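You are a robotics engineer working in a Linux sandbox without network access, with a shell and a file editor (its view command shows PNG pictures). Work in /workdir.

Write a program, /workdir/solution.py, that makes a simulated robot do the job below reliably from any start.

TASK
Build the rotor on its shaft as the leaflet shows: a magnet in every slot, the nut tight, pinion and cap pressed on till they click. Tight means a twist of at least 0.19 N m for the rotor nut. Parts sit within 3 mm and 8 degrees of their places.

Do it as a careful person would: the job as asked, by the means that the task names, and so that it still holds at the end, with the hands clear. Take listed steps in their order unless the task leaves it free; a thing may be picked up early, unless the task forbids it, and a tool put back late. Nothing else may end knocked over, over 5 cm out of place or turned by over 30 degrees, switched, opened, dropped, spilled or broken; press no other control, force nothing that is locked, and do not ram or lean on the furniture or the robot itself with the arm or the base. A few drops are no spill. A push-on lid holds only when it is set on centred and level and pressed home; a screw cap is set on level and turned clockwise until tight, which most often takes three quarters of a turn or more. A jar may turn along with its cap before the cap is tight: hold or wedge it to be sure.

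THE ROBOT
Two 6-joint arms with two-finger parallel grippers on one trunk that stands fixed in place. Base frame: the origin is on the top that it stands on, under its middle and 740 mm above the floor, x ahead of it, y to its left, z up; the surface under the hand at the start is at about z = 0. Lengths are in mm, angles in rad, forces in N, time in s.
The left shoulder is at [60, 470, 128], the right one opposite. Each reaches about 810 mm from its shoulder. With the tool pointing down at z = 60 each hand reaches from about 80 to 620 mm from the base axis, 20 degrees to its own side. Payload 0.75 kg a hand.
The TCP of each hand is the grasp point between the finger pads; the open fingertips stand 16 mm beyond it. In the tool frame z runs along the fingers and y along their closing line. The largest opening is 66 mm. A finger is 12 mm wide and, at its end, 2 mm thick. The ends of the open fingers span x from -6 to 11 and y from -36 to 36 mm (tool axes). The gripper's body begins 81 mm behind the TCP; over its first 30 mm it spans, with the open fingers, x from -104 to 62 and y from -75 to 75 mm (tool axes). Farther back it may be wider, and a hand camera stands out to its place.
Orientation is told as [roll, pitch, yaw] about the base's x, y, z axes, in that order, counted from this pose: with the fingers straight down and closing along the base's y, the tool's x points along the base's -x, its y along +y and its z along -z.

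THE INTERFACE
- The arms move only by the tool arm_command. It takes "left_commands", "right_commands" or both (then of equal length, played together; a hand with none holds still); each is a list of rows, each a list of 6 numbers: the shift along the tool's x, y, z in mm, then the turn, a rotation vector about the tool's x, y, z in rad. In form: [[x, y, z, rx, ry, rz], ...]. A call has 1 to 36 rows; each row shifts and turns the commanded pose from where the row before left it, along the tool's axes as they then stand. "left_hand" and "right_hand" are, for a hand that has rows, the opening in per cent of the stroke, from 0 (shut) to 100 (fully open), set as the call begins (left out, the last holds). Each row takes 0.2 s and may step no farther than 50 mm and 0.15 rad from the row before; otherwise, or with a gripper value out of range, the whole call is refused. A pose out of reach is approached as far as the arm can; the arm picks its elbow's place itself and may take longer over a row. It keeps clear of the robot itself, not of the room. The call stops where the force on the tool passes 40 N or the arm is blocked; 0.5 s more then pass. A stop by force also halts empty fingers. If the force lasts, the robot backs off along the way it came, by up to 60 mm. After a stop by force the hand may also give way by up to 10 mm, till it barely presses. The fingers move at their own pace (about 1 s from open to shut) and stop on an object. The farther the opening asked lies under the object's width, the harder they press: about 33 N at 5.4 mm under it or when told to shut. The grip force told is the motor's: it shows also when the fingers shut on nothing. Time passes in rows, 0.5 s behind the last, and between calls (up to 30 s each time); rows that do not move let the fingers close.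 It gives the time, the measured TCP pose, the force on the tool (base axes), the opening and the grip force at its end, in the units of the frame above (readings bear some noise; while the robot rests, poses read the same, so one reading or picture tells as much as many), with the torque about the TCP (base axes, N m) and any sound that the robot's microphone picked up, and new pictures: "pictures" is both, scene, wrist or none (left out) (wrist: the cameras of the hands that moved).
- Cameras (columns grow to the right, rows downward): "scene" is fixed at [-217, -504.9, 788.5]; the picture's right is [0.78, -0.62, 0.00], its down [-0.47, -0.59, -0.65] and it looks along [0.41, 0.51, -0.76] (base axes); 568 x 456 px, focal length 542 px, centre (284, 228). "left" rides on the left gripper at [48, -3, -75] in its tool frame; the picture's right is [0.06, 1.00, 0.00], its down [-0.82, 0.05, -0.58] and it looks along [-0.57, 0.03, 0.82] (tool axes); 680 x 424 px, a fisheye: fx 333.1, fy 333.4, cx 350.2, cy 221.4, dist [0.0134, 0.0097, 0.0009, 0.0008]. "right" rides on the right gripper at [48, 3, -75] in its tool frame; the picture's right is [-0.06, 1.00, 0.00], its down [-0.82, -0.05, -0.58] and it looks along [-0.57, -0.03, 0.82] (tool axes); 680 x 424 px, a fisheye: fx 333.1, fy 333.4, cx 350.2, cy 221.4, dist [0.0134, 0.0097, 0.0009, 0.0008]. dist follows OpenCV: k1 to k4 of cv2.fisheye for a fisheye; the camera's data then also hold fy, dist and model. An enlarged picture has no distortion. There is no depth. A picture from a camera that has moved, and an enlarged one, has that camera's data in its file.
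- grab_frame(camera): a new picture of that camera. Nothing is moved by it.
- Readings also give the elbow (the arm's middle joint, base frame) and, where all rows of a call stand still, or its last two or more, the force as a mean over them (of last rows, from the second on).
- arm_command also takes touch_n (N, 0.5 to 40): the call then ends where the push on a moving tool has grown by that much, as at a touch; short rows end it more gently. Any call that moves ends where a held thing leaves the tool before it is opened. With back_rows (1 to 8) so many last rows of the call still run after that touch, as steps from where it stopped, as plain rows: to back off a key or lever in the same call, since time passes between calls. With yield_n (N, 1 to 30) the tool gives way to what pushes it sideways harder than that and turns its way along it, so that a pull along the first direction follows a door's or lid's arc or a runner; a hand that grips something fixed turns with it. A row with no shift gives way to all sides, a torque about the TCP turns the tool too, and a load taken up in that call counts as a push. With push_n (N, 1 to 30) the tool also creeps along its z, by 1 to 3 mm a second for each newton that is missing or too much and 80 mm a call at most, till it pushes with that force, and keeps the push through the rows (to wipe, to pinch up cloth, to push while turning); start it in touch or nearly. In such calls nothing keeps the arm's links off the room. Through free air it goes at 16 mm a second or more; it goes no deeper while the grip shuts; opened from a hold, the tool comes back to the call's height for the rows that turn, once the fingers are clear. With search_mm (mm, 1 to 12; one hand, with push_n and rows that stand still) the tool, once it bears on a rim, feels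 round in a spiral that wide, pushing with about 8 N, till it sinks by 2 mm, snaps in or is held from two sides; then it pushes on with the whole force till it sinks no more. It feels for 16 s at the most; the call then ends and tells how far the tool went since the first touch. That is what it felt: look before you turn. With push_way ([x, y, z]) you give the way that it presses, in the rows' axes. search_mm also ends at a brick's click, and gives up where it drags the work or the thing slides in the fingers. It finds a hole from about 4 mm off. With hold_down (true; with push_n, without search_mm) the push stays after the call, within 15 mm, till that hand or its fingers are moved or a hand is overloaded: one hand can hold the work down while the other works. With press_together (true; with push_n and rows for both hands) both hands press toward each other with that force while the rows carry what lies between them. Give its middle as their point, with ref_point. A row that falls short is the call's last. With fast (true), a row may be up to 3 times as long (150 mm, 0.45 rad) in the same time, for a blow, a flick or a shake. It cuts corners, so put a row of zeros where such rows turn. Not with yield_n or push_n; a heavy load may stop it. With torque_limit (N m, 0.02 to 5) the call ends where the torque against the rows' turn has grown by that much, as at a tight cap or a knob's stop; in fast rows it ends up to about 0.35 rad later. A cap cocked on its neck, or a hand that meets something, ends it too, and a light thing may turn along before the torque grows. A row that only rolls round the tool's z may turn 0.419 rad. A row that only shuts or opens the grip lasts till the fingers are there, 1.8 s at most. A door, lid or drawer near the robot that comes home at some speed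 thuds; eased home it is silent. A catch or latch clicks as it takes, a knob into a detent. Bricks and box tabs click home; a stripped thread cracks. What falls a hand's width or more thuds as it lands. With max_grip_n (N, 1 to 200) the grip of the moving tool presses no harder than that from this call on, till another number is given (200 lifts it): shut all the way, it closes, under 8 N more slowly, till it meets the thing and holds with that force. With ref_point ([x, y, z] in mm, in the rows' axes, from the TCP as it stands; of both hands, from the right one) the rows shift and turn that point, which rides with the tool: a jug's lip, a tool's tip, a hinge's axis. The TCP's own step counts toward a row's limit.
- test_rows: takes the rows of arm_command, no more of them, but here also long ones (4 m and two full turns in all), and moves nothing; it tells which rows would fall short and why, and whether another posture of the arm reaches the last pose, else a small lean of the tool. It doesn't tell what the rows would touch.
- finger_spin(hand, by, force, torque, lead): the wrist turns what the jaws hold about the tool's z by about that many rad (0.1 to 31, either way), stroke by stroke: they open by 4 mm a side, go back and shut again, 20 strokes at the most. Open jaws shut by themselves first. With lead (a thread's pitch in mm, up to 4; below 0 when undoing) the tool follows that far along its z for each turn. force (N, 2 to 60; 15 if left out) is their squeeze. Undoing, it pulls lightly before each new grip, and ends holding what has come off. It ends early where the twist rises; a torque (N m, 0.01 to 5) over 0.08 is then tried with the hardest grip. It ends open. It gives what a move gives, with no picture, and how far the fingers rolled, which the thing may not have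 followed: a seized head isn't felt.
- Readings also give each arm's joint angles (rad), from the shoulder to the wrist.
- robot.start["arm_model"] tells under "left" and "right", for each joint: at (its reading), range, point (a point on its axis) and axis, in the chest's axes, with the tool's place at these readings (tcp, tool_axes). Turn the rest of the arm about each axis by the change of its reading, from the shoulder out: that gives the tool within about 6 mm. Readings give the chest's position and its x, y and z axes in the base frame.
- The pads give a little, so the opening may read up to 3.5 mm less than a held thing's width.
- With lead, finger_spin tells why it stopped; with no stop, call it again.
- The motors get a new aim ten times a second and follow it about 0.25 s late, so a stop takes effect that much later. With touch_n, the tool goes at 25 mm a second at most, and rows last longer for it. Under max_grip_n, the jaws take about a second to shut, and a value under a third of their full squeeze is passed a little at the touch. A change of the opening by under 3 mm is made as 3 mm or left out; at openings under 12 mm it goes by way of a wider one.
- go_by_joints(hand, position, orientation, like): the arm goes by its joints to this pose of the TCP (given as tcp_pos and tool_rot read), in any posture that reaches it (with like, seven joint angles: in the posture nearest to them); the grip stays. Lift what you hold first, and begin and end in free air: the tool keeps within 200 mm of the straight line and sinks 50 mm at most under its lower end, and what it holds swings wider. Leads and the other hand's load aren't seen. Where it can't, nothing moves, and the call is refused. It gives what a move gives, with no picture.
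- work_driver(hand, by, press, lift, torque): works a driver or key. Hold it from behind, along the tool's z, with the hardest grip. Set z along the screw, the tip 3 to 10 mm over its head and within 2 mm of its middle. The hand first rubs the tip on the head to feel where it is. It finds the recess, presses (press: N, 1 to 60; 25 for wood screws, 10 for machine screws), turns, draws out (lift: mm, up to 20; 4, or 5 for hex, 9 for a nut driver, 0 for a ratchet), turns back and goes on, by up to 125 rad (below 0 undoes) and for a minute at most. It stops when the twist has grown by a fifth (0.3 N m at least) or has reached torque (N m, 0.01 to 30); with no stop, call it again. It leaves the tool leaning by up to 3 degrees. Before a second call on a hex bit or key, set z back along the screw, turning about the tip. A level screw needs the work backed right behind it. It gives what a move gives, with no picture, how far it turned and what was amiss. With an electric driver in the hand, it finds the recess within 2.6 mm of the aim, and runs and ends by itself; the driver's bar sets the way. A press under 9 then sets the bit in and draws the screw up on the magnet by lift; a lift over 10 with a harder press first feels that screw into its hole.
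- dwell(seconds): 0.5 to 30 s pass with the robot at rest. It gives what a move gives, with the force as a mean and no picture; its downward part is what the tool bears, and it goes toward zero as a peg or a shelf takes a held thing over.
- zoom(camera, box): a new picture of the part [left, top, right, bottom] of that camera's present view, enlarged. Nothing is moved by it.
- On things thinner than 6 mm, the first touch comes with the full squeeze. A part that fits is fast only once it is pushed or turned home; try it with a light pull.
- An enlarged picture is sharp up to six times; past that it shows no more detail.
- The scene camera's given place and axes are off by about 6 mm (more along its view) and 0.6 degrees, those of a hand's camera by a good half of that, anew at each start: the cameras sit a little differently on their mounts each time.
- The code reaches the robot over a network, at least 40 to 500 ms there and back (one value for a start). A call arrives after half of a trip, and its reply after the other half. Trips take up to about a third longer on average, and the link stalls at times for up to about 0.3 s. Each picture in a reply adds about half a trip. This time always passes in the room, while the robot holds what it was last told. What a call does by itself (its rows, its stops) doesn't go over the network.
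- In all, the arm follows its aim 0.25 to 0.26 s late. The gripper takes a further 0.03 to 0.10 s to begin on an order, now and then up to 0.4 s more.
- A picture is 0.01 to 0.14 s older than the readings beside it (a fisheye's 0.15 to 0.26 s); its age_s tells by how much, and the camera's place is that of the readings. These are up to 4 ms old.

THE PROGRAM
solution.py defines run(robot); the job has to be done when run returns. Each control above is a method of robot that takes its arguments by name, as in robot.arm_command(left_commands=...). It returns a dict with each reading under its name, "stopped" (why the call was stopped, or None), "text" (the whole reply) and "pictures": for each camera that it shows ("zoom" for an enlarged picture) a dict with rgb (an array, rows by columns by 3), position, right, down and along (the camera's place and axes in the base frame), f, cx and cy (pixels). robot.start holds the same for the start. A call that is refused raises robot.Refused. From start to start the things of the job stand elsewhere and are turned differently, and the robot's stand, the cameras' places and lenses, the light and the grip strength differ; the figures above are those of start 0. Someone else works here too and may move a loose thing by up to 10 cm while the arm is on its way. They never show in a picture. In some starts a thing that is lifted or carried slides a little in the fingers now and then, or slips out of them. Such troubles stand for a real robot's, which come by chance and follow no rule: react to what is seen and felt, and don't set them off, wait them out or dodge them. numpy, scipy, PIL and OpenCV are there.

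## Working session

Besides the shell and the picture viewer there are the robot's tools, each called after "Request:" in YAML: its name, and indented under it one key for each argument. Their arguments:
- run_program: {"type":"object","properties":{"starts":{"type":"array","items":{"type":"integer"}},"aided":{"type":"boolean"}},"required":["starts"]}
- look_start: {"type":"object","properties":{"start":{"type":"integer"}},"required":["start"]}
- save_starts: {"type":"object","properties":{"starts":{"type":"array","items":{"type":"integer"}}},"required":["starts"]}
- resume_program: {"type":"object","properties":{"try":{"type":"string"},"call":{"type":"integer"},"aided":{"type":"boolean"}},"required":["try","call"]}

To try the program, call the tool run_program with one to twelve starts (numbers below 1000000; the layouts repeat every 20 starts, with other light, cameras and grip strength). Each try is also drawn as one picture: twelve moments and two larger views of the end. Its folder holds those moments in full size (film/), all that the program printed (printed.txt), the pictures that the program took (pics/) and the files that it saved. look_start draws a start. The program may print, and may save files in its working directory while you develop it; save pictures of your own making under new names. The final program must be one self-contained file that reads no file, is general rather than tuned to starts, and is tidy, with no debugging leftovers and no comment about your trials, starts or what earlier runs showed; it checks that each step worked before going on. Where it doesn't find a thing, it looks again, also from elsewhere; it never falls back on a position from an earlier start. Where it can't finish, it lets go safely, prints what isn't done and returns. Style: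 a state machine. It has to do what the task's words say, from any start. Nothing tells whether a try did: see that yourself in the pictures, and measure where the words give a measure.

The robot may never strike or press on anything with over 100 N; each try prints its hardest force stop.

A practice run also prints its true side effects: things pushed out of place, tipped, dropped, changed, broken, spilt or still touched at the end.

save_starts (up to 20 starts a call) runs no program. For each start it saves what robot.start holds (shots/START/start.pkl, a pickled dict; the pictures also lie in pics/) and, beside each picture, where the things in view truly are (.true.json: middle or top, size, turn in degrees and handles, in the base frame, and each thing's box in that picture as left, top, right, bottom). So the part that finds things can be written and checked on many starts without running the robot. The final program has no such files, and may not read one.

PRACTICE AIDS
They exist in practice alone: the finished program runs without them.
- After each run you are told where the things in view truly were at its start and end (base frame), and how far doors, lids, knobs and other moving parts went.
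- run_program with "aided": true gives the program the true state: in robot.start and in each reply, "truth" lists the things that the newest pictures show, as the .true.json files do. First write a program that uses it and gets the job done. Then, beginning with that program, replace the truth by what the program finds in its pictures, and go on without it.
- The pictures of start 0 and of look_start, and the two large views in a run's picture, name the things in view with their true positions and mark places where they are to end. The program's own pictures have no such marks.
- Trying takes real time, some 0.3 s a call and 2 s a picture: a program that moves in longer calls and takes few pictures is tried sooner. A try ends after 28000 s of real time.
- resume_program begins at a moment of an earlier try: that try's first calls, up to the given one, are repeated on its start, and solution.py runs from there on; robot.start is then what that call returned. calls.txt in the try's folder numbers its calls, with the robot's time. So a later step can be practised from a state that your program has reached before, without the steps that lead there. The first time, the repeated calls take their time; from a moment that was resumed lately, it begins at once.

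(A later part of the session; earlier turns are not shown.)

```bash
cd /workdir; ls -R runs/002_start14; cat runs/002_start14/calls.txt; cat > mont.py <<'E'
import sys
from PIL import Image
def mont(files,out,cols=2,scale=1.0):
    ims=[Image.open(f).convert('RGB') for f in files]
    if scale!=1: ims=[i.resize((int(i.width*scale),int(i.height*scale)),Image.LANCZOS) for i in ims]
    w=max(i.width for i in ims);h=max(i.height for i in ims)
    rows=(len(ims)+cols-1)//cols
    M=Image.new('RGB',(w*cols,h*rows))
    for j,i in enumerate(ims): M.paste(i,((j%cols)*w,(j//cols)*h))
    M.save(out)
if __name__=='__main__':
    mont(sys.argv[4:],sys.argv[1],int(sys.argv[2]),float(sys.argv[3]))
E
python3 mont.py /tmp/a.png 2 1.3 $(ls runs/002_start14/pics/*zoom*.png | head -4); python3 mont.py /tmp/b.png 2 1.3 $(ls runs/002_start14/pics/*zoom*.png | tail -4)
```

```text
runs/002_start14:
calls.txt
film
film.png
pics
printed.txt
solution.py

runs/002_start14/film:
00_0s.png
01_0s.png
02_0s.png
03_0s.png
04_0s.png
05_0s.png
06_2s.png
07_2s.png
08_2s.png
09_2s.png
10_2s.png
11_2s.png

runs/002_start14/pics:
000_left.json
000_left.png
000_right.json
000_right.png
000_scene.json
000_scene.png
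001_zoom.json
001_zoom.png
002_zoom.json
002_zoom.png
003_zoom.json
003_zoom.png
004_zoom.json
004_zoom.png
005_zoom.json
005_zoom.png
006_zoom.json
006_zoom.png
007_zoom.json
007_zoom.png
008_zoom.json
008_zoom.png
1 0.1 s zoom
2 0.3 s zoom
3 0.6 s zoom
4 0.8 s zoom
5 1.0 s zoom
6 1.3 s zoom
7 1.5 s zoom
8 1.7 s zoom
```

View /tmp/a.png

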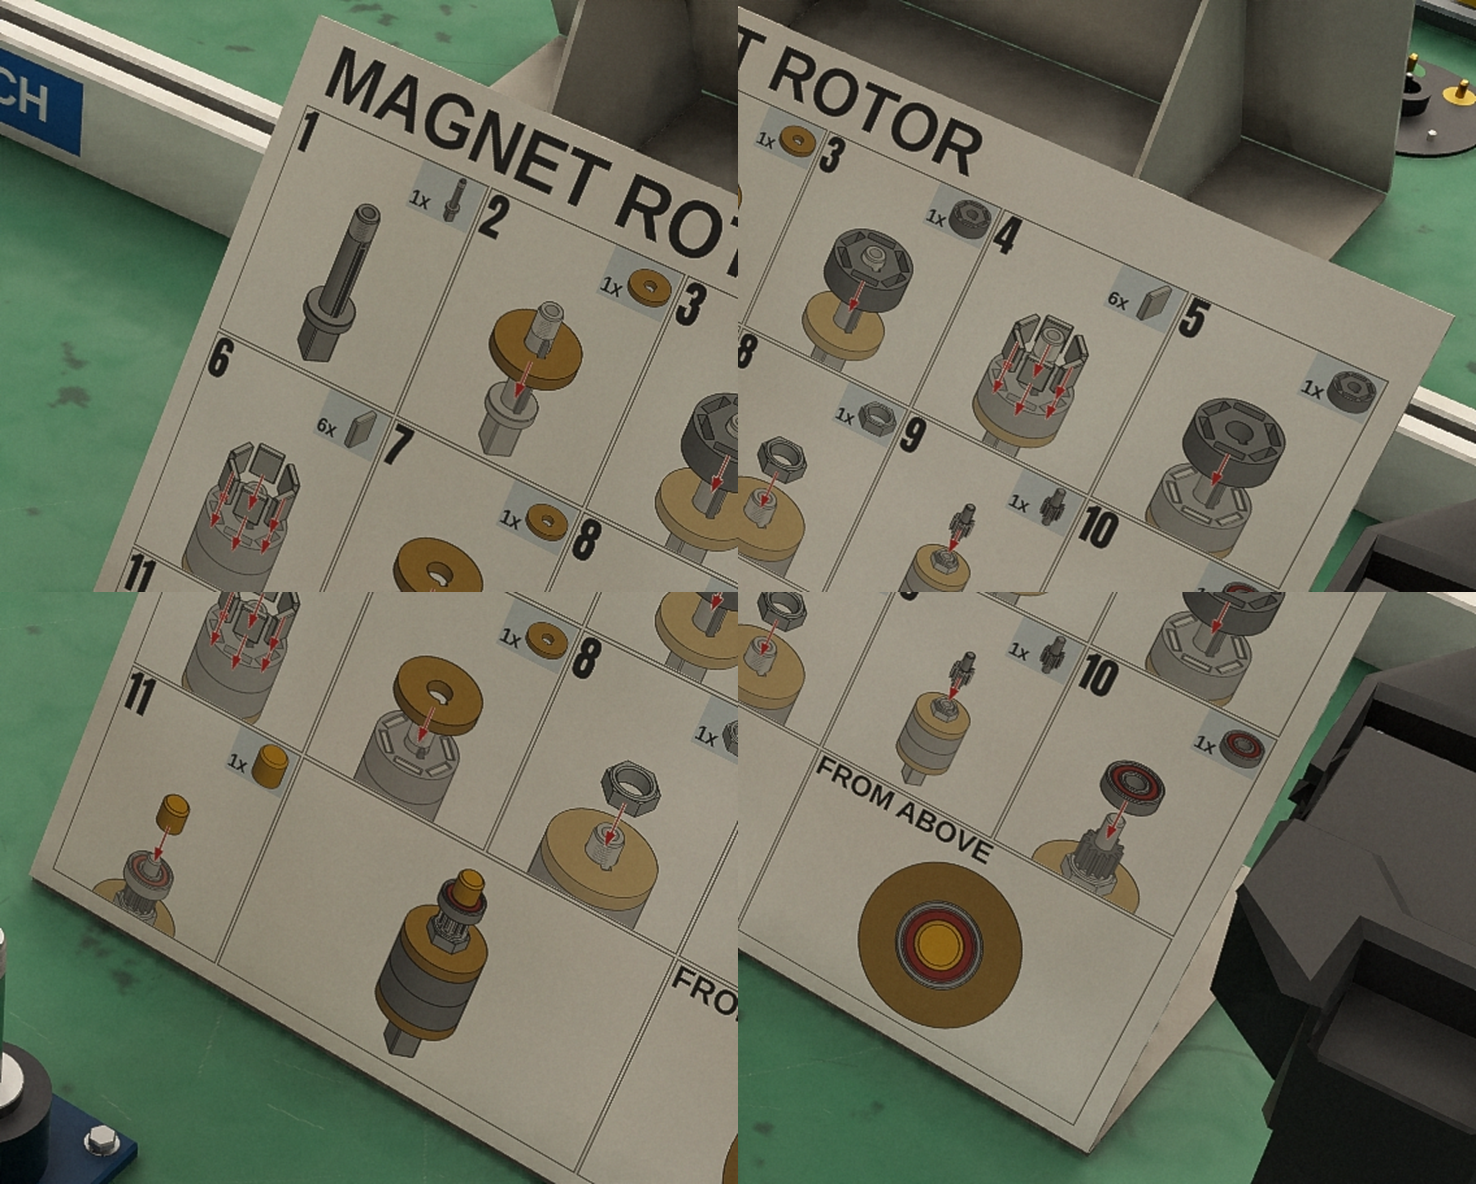

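View /tmp/b.png

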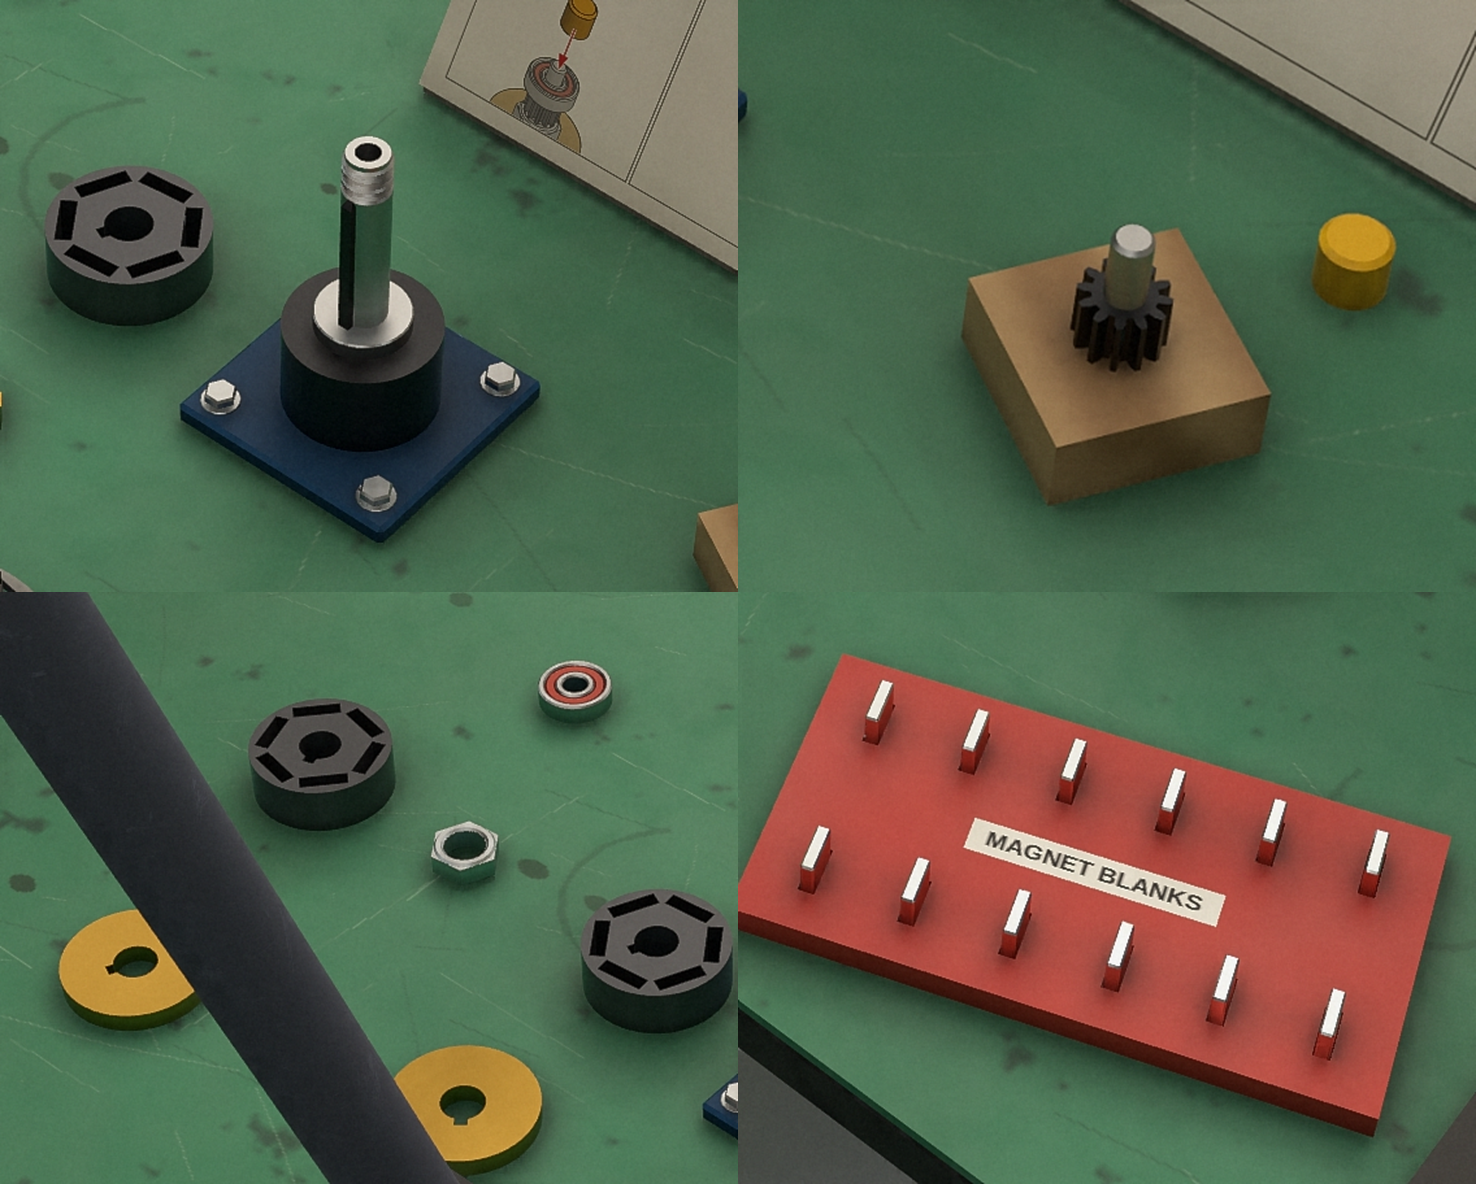

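```bash
cd /workdir
cat > lib0.py <<'E'
import numpy as np, pickle, cv2
from scipy.spatial.transform import Rotation as Rot
np.set_printoptions(suppress=True, precision=3, linewidth=200)
R0=np.diag([-1.,1,-1])
def rpy2R(r): return Rot.from_euler('xyz',r).as_matrix()@R0
def R2rpy(R): return Rot.from_matrix(R@R0).as_euler('xyz')
class Log:
    def __init__(s,robot): s.robot=robot; s.L=[('start',{},robot.start)]; s.last=dict(robot.start)
    def call(s,name,**k):
        r=getattr(s.robot,name)(**k); s.L.append((name,k,r)); 
        s.last.update({a:b for a,b in r.items() if a.startswith(('left','right','clock'))}); return r
    def save(s): pickle.dump(s.L,open('log.pkl','wb'))
class Arm:
    def __init__(s,log,side):
        s.log=log; s.side=side; s.p,s.R=s.meas()
    def meas(s):
        l=s.log.last; return np.array(l[s.side+'_tcp_pos']), rpy2R(l[s.side+'_tool_rot'])
    def rows(s,p,R,step=30,rstep=0.12,n=None):
        d=np.array(p)-s.p; rv=Rot.from_matrix(s.R.T@R).as_rotvec()
        n=n or int(max(1,np.ceil(np.linalg.norm(d)/step),np.ceil(np.linalg.norm(rv)/rstep)))
        rows=[];Rk=s.R
        for i in range(n):
            rows.append([float(x) for x in list(Rk.T@d/n)+list(rv/n)]); Rk=Rk@Rot.from_rotvec(rv/n).as_matrix()
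        return rows
    def go(s,p,R=None,hand=None,step=30,hold=0,n=None,**k):
        R=s.R if R is None else R
        rows=s.rows(p,R,step,n=n)+[[0]*6]*hold
        a={s.side+'_commands':rows}
        if hand is not None: a[s.side+'_hand']=hand
        r=s.log.call('arm_command',**a,**k)
        s.p,s.R=np.array(p,float),R
        s.show(r); return r
    def show(s,r):
        mp,mR=s.meas()
        print(f"#{len(s.log.L)-1} t={r['clock']} cmd",s.p,'meas-cmd',mp-s.p,'rot',np.degrees(Rot.from_matrix(mR@s.R.T).as_rotvec()).round(2),'F',r[s.side+'_wrist_force'],'w',r[s.side+'_width'],r['stopped'] or '')
def backproj(p,uv,z):
    d=p['along']+p['right']*(uv[0]-p['cx'])/p['f']+p['down']*(uv[1]-p['cy'])/p['f']
    return p['position']+d*(z-p['position'][2])/d[2]
E
python3 - <<'E'
from lib0 import *
import json
def J(n):
    p=json.load(open(f'runs/002_start14/pics/{n:03d}_zoom.json')); return {k:np.array(v) for k,v in p.items()}
p=J(5)
for uv in [(181,405),(380,532),(539,382)]: print(backproj(p,np.array(uv)/1.3,6))
for uv in [(220,391),(376,489),(500,375)]: print(backproj(p,np.array(uv)/1.3,11))
for z in [100,110,120]: print(backproj(p,np.array((368,152))/1.3,z))
p=J(6)
print(backproj(p,np.array((1133-738,239))/1.3,60),backproj(p,np.array((1357-738,237))/1.3,16))
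p=J(7)
print(backproj(p,np.array((465,845-592))/1.3,10),backproj(p,np.array((576,683-592))/1.3,10))
E
cat > solution.py <<'E'
import sys,os; sys.path.insert(0,'/workdir')
from lib0 import *
def run(robot):
    print(os.getcwd())
    L=Log(robot); A=Arm(L,'left')
    r=A.go(A.p,hold=2); print(r['text']); print({k:v for k,v in r.items() if k not in('text','pictures')})
    A.go([300,250,220],rpy2R([0,0,0]))
    A.go([200,20,200],rpy2R([0,0,0]),pictures='wrist')
    r=L.call('dwell',seconds=1); A.show(r)
    for d in [(1,0,0)]*4+[(-1,0,0)]*6+[(0,1,0)]*4+[(0,-1,0)]*6+[(0,0,1)]*5+[(0,0,-1)]*8:
        A.go(A.p+d)
    r=A.go([200,20,150],rpy2R([0,0,0]),pictures='wrist'); print(r['text']); print(r.get('truth'))
    r=L.call('zoom',camera='left',box=[200,100,500,290]); print(r['text'],{k:v for k,v in r['pictures']['zoom'].items() if k!='rgb'})
    r=A.go(A.p,hand=30,hold=5,pictures='wrist')
    r=L.call('zoom',camera='left',box=[250,100,450,225])
    r=A.go(A.p,hand=0,hold=5,pictures='wrist')
    r=L.call('zoom',camera='left',box=[250,100,450,225])
    r=L.call('grab_frame',camera='scene')
    L.save()
E
```

```text
[162.419  39.122   6.   ]
[161.078 -44.04    6.   ]
[243.939 -43.971   6.   ]
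[171.616  30.333  11.   ]
[170.753 -34.623  11.   ]
[234.525 -35.004  11.   ]
[215.214   5.71  100.   ]
[206.909  -0.772 110.   ]
[198.604  -7.253 120.   ]
[ 220.513 -161.128   60.   ] [ 287.856 -180.915   16.   ]
[204.294 196.323  10.   ] [302.888 228.14   10.   ]
```

Request:
run_program:
  starts: [14]
  aided: true

```text
start 14: the program ran to its end; ended at 43 s after 44 calls; force stops 0; side effects: none; picture: runs/003_start14/film.png
truly, at the start (base frame, mm): brass end ring middle [104.0, 97.0, 4.0], turned -141.0 degrees; brass end ring middle [77.0, 239.0, 4.0], turned 156.0 degrees; slotted rotor core middle [201.0, 90.0, 10.0], turned 156.0 degrees; slotted rotor core middle [198.0, 263.0, 10.0], turned -161.0 degrees; rotor magnet middle [0.0, -150.0, 16.0], turned -71.0 degrees; rotor magnet middle [12.0, -184.0, 16.0], turned -71.0 degrees; rotor magnet middle [24.0, -218.0, 16.0], turned -71.0 degrees; rotor magnet middle [36.0, -252.0, 16.0], turned -71.0 degrees; rotor magnet middle [48.0, -286.0, 16.0], turned -71.0 degrees; rotor magnet middle [60.0, -320.0, 16.0], turned -71.0 degrees; rotor magnet middle [62.0, -128.0, 16.0], turned -71.0 degrees; rotor magnet middle [74.0, -162.0, 16.0], turned -71.0 degrees; rotor magnet middle [86.0, -196.0, 16.0], turned -71.0 degrees; rotor magnet middle [98.0, -230.0, 16.0], turned -71.0 degrees; rotor magnet middle [110.0, -264.0, 16.0], turned -71.0 degrees; rotor magnet middle [122.0, -298.0, 16.0], turned -71.0 degrees
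truly, at the end (base frame, mm): brass end ring middle [104.0, 97.0, 4.0], turned -141.0 degrees; brass end ring middle [77.0, 239.0, 4.0], turned 156.0 degrees; slotted rotor core middle [201.0, 90.0, 10.0], turned 156.0 degrees; slotted rotor core middle [198.0, 263.0, 10.0], turned -161.0 degrees; rotor magnet middle [0.0, -150.0, 16.0], turned -71.0 degrees; rotor magnet middle [12.0, -184.0, 16.0], turned -71.0 degrees; rotor magnet middle [24.0, -218.0, 16.0], turned -71.0 degrees; rotor magnet middle [36.0, -252.0, 16.0], turned -71.0 degrees; rotor magnet middle [48.0, -286.0, 16.0], turned -71.0 degrees; rotor magnet middle [60.0, -320.0, 16.0], turned -71.0 degrees; rotor magnet middle [62.0, -128.0, 16.0], turned -71.0 degrees; rotor magnet middle [74.0, -162.0, 16.0], turned -71.0 degrees; rotor magnet middle [86.0, -196.0, 16.0], turned -71.0 degrees; rotor magnet middle [98.0, -230.0, 16.0], turned -71.0 degrees; rotor magnet middle [110.0, -264.0, 16.0], turned -71.0 degrees; rotor magnet middle [122.0, -298.0, 16.0], turned -71.0 degrees
 4.0], 'size': [56.0, 56.0, 8.0], 'yaw': 156.0, 'tilt': 0, 'foot_top_z': [0.0, 8.0]}, {'name': 'slotted rotor core', 'centre': [201.0, 90.0, 10.0], 'size': [56.0, 56.0, 20.0], 'yaw': 156.0, 'tilt': 0, 'foot_top_z': [0.0, 20.0]}, {'name': 'slotted rotor core', 'centre': [198.0, 263.0, 10.0], 'size': [56.0, 56.0, 20.0], 'yaw': -161.0, 'tilt': 0, 'foot_top_z': [0.0, 20.0]}, {'name': 'rotor magnet', 'centre': [0.0, -150.0, 16.0], 'size': [5.0, 18.0, 20.0], 'yaw': -71.0, 'tilt': 0, 'foot_top_z': [6.0, 26.0]}, {'name': 'rotor magnet', 'centre': [12.0, -184.0, 16.0], 'size': [5.0, 18.0, 20.0], 'yaw': -71.0, 'tilt': 0, 'foot_top_z': [6.0, 26.0]}, {'name': 'rotor magnet', 'centre': [24.0, -218.0, 16.0], 'size': [5.0, 18.0, 20.0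], 'yaw': -71.0, 'tilt': 0, 'foot_top_z': [6.0, 26.0]}, {'name': 'rotor magnet', 'centre': [36.0, -252.0, 16.0], 'size': [5.0, 18.0, 20.0], 'yaw': -71.0, 'tilt': 0, 'foot_top_z': [6.0, 26.0]}, {'name': 'rotor magnet', 'centre': [48.0, -286.0, 16.0], 'size': [5.0, 18.0, 20.0], 'yaw': -71.0, 'tilt': 0, 'foot_top_z': [6.0, 26.0]}, {'name': 'rotor magnet', 'centre': [60.0, -320.0, 16.0], 'size': [5.0, 18.0, 20.0], 'yaw': -71.0, 'tilt': 0, 'foot_top_z': [6.0, 26.0]}, {'name': 'rotor magnet', 'centre': [62.0, -128.0, 16.0], 'size': [5.0, 18.0, 20.0], 'yaw': -71.0, 'tilt': 0, 'foot_top_z': [6.0, 26.0]}, {'name': 'rotor magnet', 'centre': [74.0, -162.0, 16.0], 'size': [5.0, 18.0, 20.0], 'yaw': -71.0, 'tilt': 0, 'foot_top_z': [6.0, 26.0]}, {'name': 'rotor magnet', 'centre': [86.0, -196.0, 16.0], 'size': [5.0, 18.0, 20.0], 'yaw': -71.0, 'tilt': 0, 'foot_top_z': [6.0, 26.0]}, {'name': 'rotor magnet', 'centre': [98.0, -230.0, 16.0], 'size': [5.0, 18.0, 20.0], 'yaw': -71.0, 'tilt': 0, 'foot_top_z': [6.0, 26.0]}, {'name': 'rotor magnet', 'centre': [110.0, -264.0, 16.0], 'size': [5.0, 18.0, 20.0], 'yaw': -71.0, 'tilt': 0, 'foot_top_z': [6.0, 26.0]}, {'name': 'rotor magnet', 'centre': [122.0, -298.0, 16.0], 'size': [5.0, 18.0, 20.0], 'yaw': -71.0, 'tilt': 0, 'foot_top_z': [6.0, 26.0]}]
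2.02 times; it has an f, cx and cy of its own {'position': array([151.2,  16. , 220.7]), 'right': array([-0.057,  0.998,  0.016]), 'down': array([0.809, 0.037, 0.586]), 'along': array([ 0.584,  0.046, -0.81 ]), 'f': 673.5, 'cx': 340.4, 'cy': 402.1, 'age_s': 0.19}
#40 t=40.3 cmd [200.  20. 150.] meas-cmd [-0.1  1.3 -4.1] rot [ 1.09 -0.69 -0.22] F [0.3, -5.5, 1.8] w 20.2 
#42 t=42.9 cmd [200.  20. 150.] meas-cmd [ 0.   1.6 -4.5] rot [ 1.09 -0.69 -0.22] F [0.4, -4.4, 1.5] w 0.0
```

```bash
cd /workdir; ls runs/003_start14 runs/003_start14/pics | tr '\n' ' '; cut -c1-260 runs/003_start14/printed.txt | grep -v '^right_' | head -90
```

```text
runs/003_start14: calls.txt film film.png log.pkl pics printed.txt solution.py  runs/003_start14/pics: 000_left.json 000_left.png 000_right.json 000_right.png 000_scene.json 000_scene.png 003_left.json 003_left.png 044_left.json 044_left.png 046_zoom.json 046_zoom.png 047_left.json 047_left.png 048_zoom.json 048_zoom.png 049_left.json 049_left.png 051_zoom.json 051_zoom.png 052_scene.json 052_scene.png /workdir/runs/003_start14
#1 t=1.2 cmd [396.4 470.7 256. ] meas-cmd [0.1 0.  0.1] rot [0. 0. 0.] F [-3.9, 0.8, -2.9] w 66.0 
clock: 1.2
left_tcp_pos: [396.5, 470.7, 256.1]
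left_tool_rot: [0.002, 0.009, -0.002]
left_wrist_force: [-3.9, 0.8, -2.9]
left_mean force: [-3.22, -0.08, -2.79]
left_ft_torque: [0.04, -0.23, 0.02]
left_width: 66.0
left_gripper_force: 0.1
left_joint angles: [-0.002, -0.066, 0.0, 1.555, -0.002, 1.663, -0.003]
left_elbow: [98.9, 469.7, 431.1]
left joints allow a turn about the tool's z of: [2.967, -2.967]
chest position: [-0.1, 0.0, 128.0]
chest axes: [[1.0, 0.0, 0.0], [0.0, 1.0, 0.0], [0.0, 0.0, 1.0]]
{'stopped': None, 'clock': 1.2, 'left_tcp_pos': [396.5, 470.7, 256.1], 'left_tool_rot': [0.002, 0.009, -0.002], 'left_wrist_force': [-3.9, 0.8, -2.9], 'left_mean force': [-3.22, -0.08, -2.79], 'left_ft_torque': [0.04, -0.23, 0.02], 'left_width': 66.0, 'left_gr
#2 t=3.7 cmd [300. 250. 220.] meas-cmd [-2.3  4.8  1.7] rot [ 0.4  -0.29 -0.11] F [-5.6, 5.5, -3.2] w 66.0 
#3 t=6.2 cmd [200.  20. 200.] meas-cmd [ 1.7  2.7 -2.2] rot [ 0.69 -0.69 -0.23] F [-4.9, 14.0, -6.1] w 66.0 
#4 t=7.9 cmd [200.  20. 200.] meas-cmd [ 1.6  1.5 -2.1] rot [ 0.63 -0.8  -0.22] F [-3.9, 13.3, -5.3] w 66.0 
#5 t=8.8 cmd [201.  20. 200.] meas-cmd [ 0.6  1.4 -2. ] rot [ 0.63 -0.8  -0.22] F [-4.3, 12.4, -5.3] w 66.0 
#6 t=9.6 cmd [202.  20. 200.] meas-cmd [-0.3  1.1 -2.5] rot [ 0.63 -0.8  -0.22] F [-4.1, 13.5, -5.5] w 66.0 
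#7 t=10.5 cmd [203.  20. 200.] meas-cmd [-1.3  1.1 -2.3] rot [ 0.69 -0.69 -0.17] F [-4.6, 14.4, -5.3] w 66.0 
#8 t=11.3 cmd [204.  20. 200.] meas-cmd [-1.9  0.8 -2.8] rot [ 0.69 -0.69 -0.17] F [-6.0, 14.2, -6.3] w 66.0 
#9 t=12.2 cmd [203.  20. 200.] meas-cmd [-0.8  0.7 -2.7] rot [ 0.69 -0.8  -0.17] F [-5.4, 13.3, -5.9] w 66.0 
#10 t=13.2 cmd [202.  20. 200.] meas-cmd [ 0.3  0.6 -2.6] rot [ 0.57 -0.8  -0.11] F [-3.4, 10.0, -3.1] w 66.0 
#11 t=14.0 cmd [201.  20. 200.] meas-cmd [ 1.3  0.5 -2.6] rot [ 0.57 -0.8  -0.11] F [-1.1, 5.0, -0.5] w 66.0 
#12 t=14.9 cmd [200.  20. 200.] meas-cmd [ 1.8  0.3 -2.7] rot [ 0.69 -0.8  -0.17] F [-1.9, 8.7, -1.7] w 66.0 
#13 t=15.7 cmd [199.  20. 200.] meas-cmd [ 1.6 -0.1 -2.7] rot [ 0.69 -0.8  -0.17] F [0.9, 1.2, 0.9] w 66.0 
#14 t=16.6 cmd [198.  20. 200.] meas-cmd [ 2.3  0.1 -3.6] rot [ 0.8  -0.69 -0.22] F [2.0, -6.2, 4.3] w 66.0 
#15 t=17.4 cmd [198.  21. 200.] meas-cmd [ 1.5 -0.2 -5.1] rot [ 1.03 -0.69 -0.17] F [3.3, -7.5, 5.9] w 66.0 
#16 t=18.3 cmd [198.  22. 200.] meas-cmd [ 1.5 -0.7 -6.6] rot [ 1.2  -0.63 -0.17] F [2.5, -7.9, 4.2] w 66.0 
#17 t=19.2 cmd [198.  23. 200.] meas-cmd [ 1.4 -1.7 -6.9] rot [ 1.2  -0.63 -0.17] F [2.9, -7.9, 4.9] w 66.0 
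#18 t=20.0 cmd [198.  24. 200.] meas-cmd [ 0.9 -1.8 -8.7] rot [ 1.43 -0.52 -0.22] F [3.1, -10.4, 3.6] w 66.0 
#19 t=20.9 cmd [198.  23. 200.] meas-cmd [ 0.9 -0.7 -8.9] rot [ 1.49 -0.52 -0.17] F [0.1, -1.9, -0.7] w 66.0 
#20 t=21.8 cmd [198.  22. 200.] meas-cmd [ 0.9  0.1 -8.7] rot [ 1.43 -0.52 -0.22] F [-2.4, 9.4, -5.1] w 66.0 
#21 t=22.7 cmd [198.  21. 200.] meas-cmd [ 0.9  1.  -8.5] rot [ 1.43 -0.63 -0.22] F [-2.2, 8.5, -5.2] w 66.0 
#22 t=23.6 cmd [198.  20. 200.] meas-cmd [ 1.4  0.9 -6.1] rot [ 1.09 -0.57 -0.17] F [-3.5, 11.1, -5.4] w 66.0 
#23 t=24.4 cmd [198.  19. 200.] meas-cmd [ 1.6  1.2 -4. ] rot [ 0.8  -0.69 -0.22] F [-3.6, 13.5, -5.7] w 66.0 
#24 t=25.3 cmd [198.  18. 200.] meas-cmd [ 1.4  1.6 -3.2] rot [ 0.69 -0.8  -0.17] F [-2.6, 13.2, -5.0] w 66.0 
#25 t=26.2 cmd [198.  18. 201.] meas-cmd [ 1.1  1.4 -4.1] rot [ 0.69 -0.8  -0.17] F [-2.8, 13.2, -5.4] w 66.0 
#26 t=27.1 cmd [198.  18. 202.] meas-cmd [ 0.8  1.1 -2.7] rot [ 0.69 -0.8  -0.17] F [-3.8, 15.2, -5.5] w 66.0 
#27 t=27.9 cmd [198.  18. 203.] meas-cmd [ 0.7  1.1 -3.6] rot [ 0.69 -0.8  -0.17] F [-4.1, 14.6, -5.8] w 66.0 
#28 t=28.8 cmd [198.  18. 204.] meas-cmd [ 0.5  1.6 -4. ] rot [ 0.8  -0.8  -0.17] F [-3.9, 14.1, -6.3] w 66.0 
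#29 t=29.6 cmd [198.  18. 205.] meas-cmd [ 0.6  1.2 -3.3] rot [ 0.69 -0.8  -0.22] F [-3.7, 13.9, -5.9] w 66.0 
#30 t=30.5 cmd [198.  18. 204.] meas-cmd [ 0.7  0.9 -2.3] rot [ 0.69 -0.8  -0.22] F [-4.0, 12.3, -3.9] w 66.0 
#31 t=31.3 cmd [198.  18. 203.] meas-cmd [ 0.7  0.8 -1.3] rot [ 0.69 -0.8  -0.22] F [0.2, 2.2, 2.9] w 66.0 
#32 t=32.2 cmd [198.  18. 202.] meas-cmd [ 0.9  0.  -0.4] rot [ 0.63 -0.8  -0.22] F [1.7, -1.7, 4.2] w 66.0 
#33 t=33.0 cmd [198.  18. 201.] meas-cmd [ 0.9 -0.3 -0.2] rot [ 0.51 -0.92 -0.23] F [0.9, -3.0, 4.4] w 66.0 
#34 t=33.9 cmd [198.  18. 200.] meas-cmd [ 0.8 -0.1 -1.8] rot [ 0.57 -0.8  -0.23] F [0.6, -3.9, 5.1] w 66.0 
#35 t=34.7 cmd [198.  18. 199.] meas-cmd [ 0.8  0.  -2.2] rot [ 0.74 -0.8  -0.17] F [2.1, -4.4, 4.9] w 66.0 
#36 t=35.6 cmd [198.  18. 198.] meas-cmd [ 0.8  0.  -1.5] rot [ 0.74 -0.8  -0.17] F [-0.4, 0.8, 2.3] w 66.0 
#37 t=36.5 cmd [198.  18. 197.] meas-cmd [ 1.1 -0.2 -2.7] rot [ 0.74 -0.8  -0.17] F [1.4, -5.2, 5.4] w 66.0 
#38 t=37.5 cmd [200.  20. 150.] meas-cmd [-0.7  0.8 -2.8] rot [ 1.09 -0.69 -0.22] F [0.8, -6.4, 2.9] w 66.0 
clock: 37.5
left_tcp_pos: [199.3, 20.8, 147.2]
left_tool_rot: [0.019, -0.012, -0.004]
left_wrist_force: [0.8, -6.4, 2.9]
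left_ft_torque: [0.26, 0.08, 0.02]
left_width: 66.0
left_gripper_force: 0.1
left_joint angles: [1.278, 0.412, 0.0, 1.265, -0.016, 1.478, 1.274]
left_elbow: [110.9, 303.1, 378.9]
left joints allow a turn about the tool's z of: [4.189, -1.745]
chest position: [-0.1, 0.0, 128.0]
chest axes: [[1.0, 0.0, 0.0], [0.0, 1.0, 0.0], [0.0, 0.0, 1.0]]
[{'name': 'brass end ring', 'centre': [104.0, 97.0, 4.0], 'size': [56.0, 56.0, 8.0], 'yaw': -141.0, 'tilt': 0, 'foot_top_z': [0.0, 8.0]}, {'name': 'brass end ring', 'centre': [77.0, 239.0, 4.0], 'size': [56.0, 56.0, 8.0], 'yaw': 156.0, 'tilt': 0, 'foot_top_z':
2.02 times; it has an f, cx and cy of its own {'position': array([151.2,  16. , 220.7]), 'right': array([-0.057,  0.998,  0.016]), 'down': array([0.809, 0.037, 0.586]), 'along': array([ 0.584,  0.046, -0.81 ]), 'f': 673.5, 'cx': 340.4, 'cy': 402.1, 'age_s': 0.
#40 t=40.3 cmd [200.  20. 150.] meas-cmd [-0.1  1.3 -4.1] rot [ 1.09 -0.69 -0.22] F [0.3, -5.5, 1.8] w 20.2 
#42 t=42.9 cmd [200.  20. 150.] meas-cmd [ 0.   1.6 -4.5] rot [ 1.09 -0.69 -0.22] F [0.4, -4.4, 1.5] w 0.0 
```

```bash
cd /workdir/runs/003_start14/pics; python3 ../../../mont.py /tmp/a.png 2 1 003_left.png 044_left.png 046_zoom.png 047_left.png 048_zoom.png 051_zoom.png
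```

```text
(no output)
```

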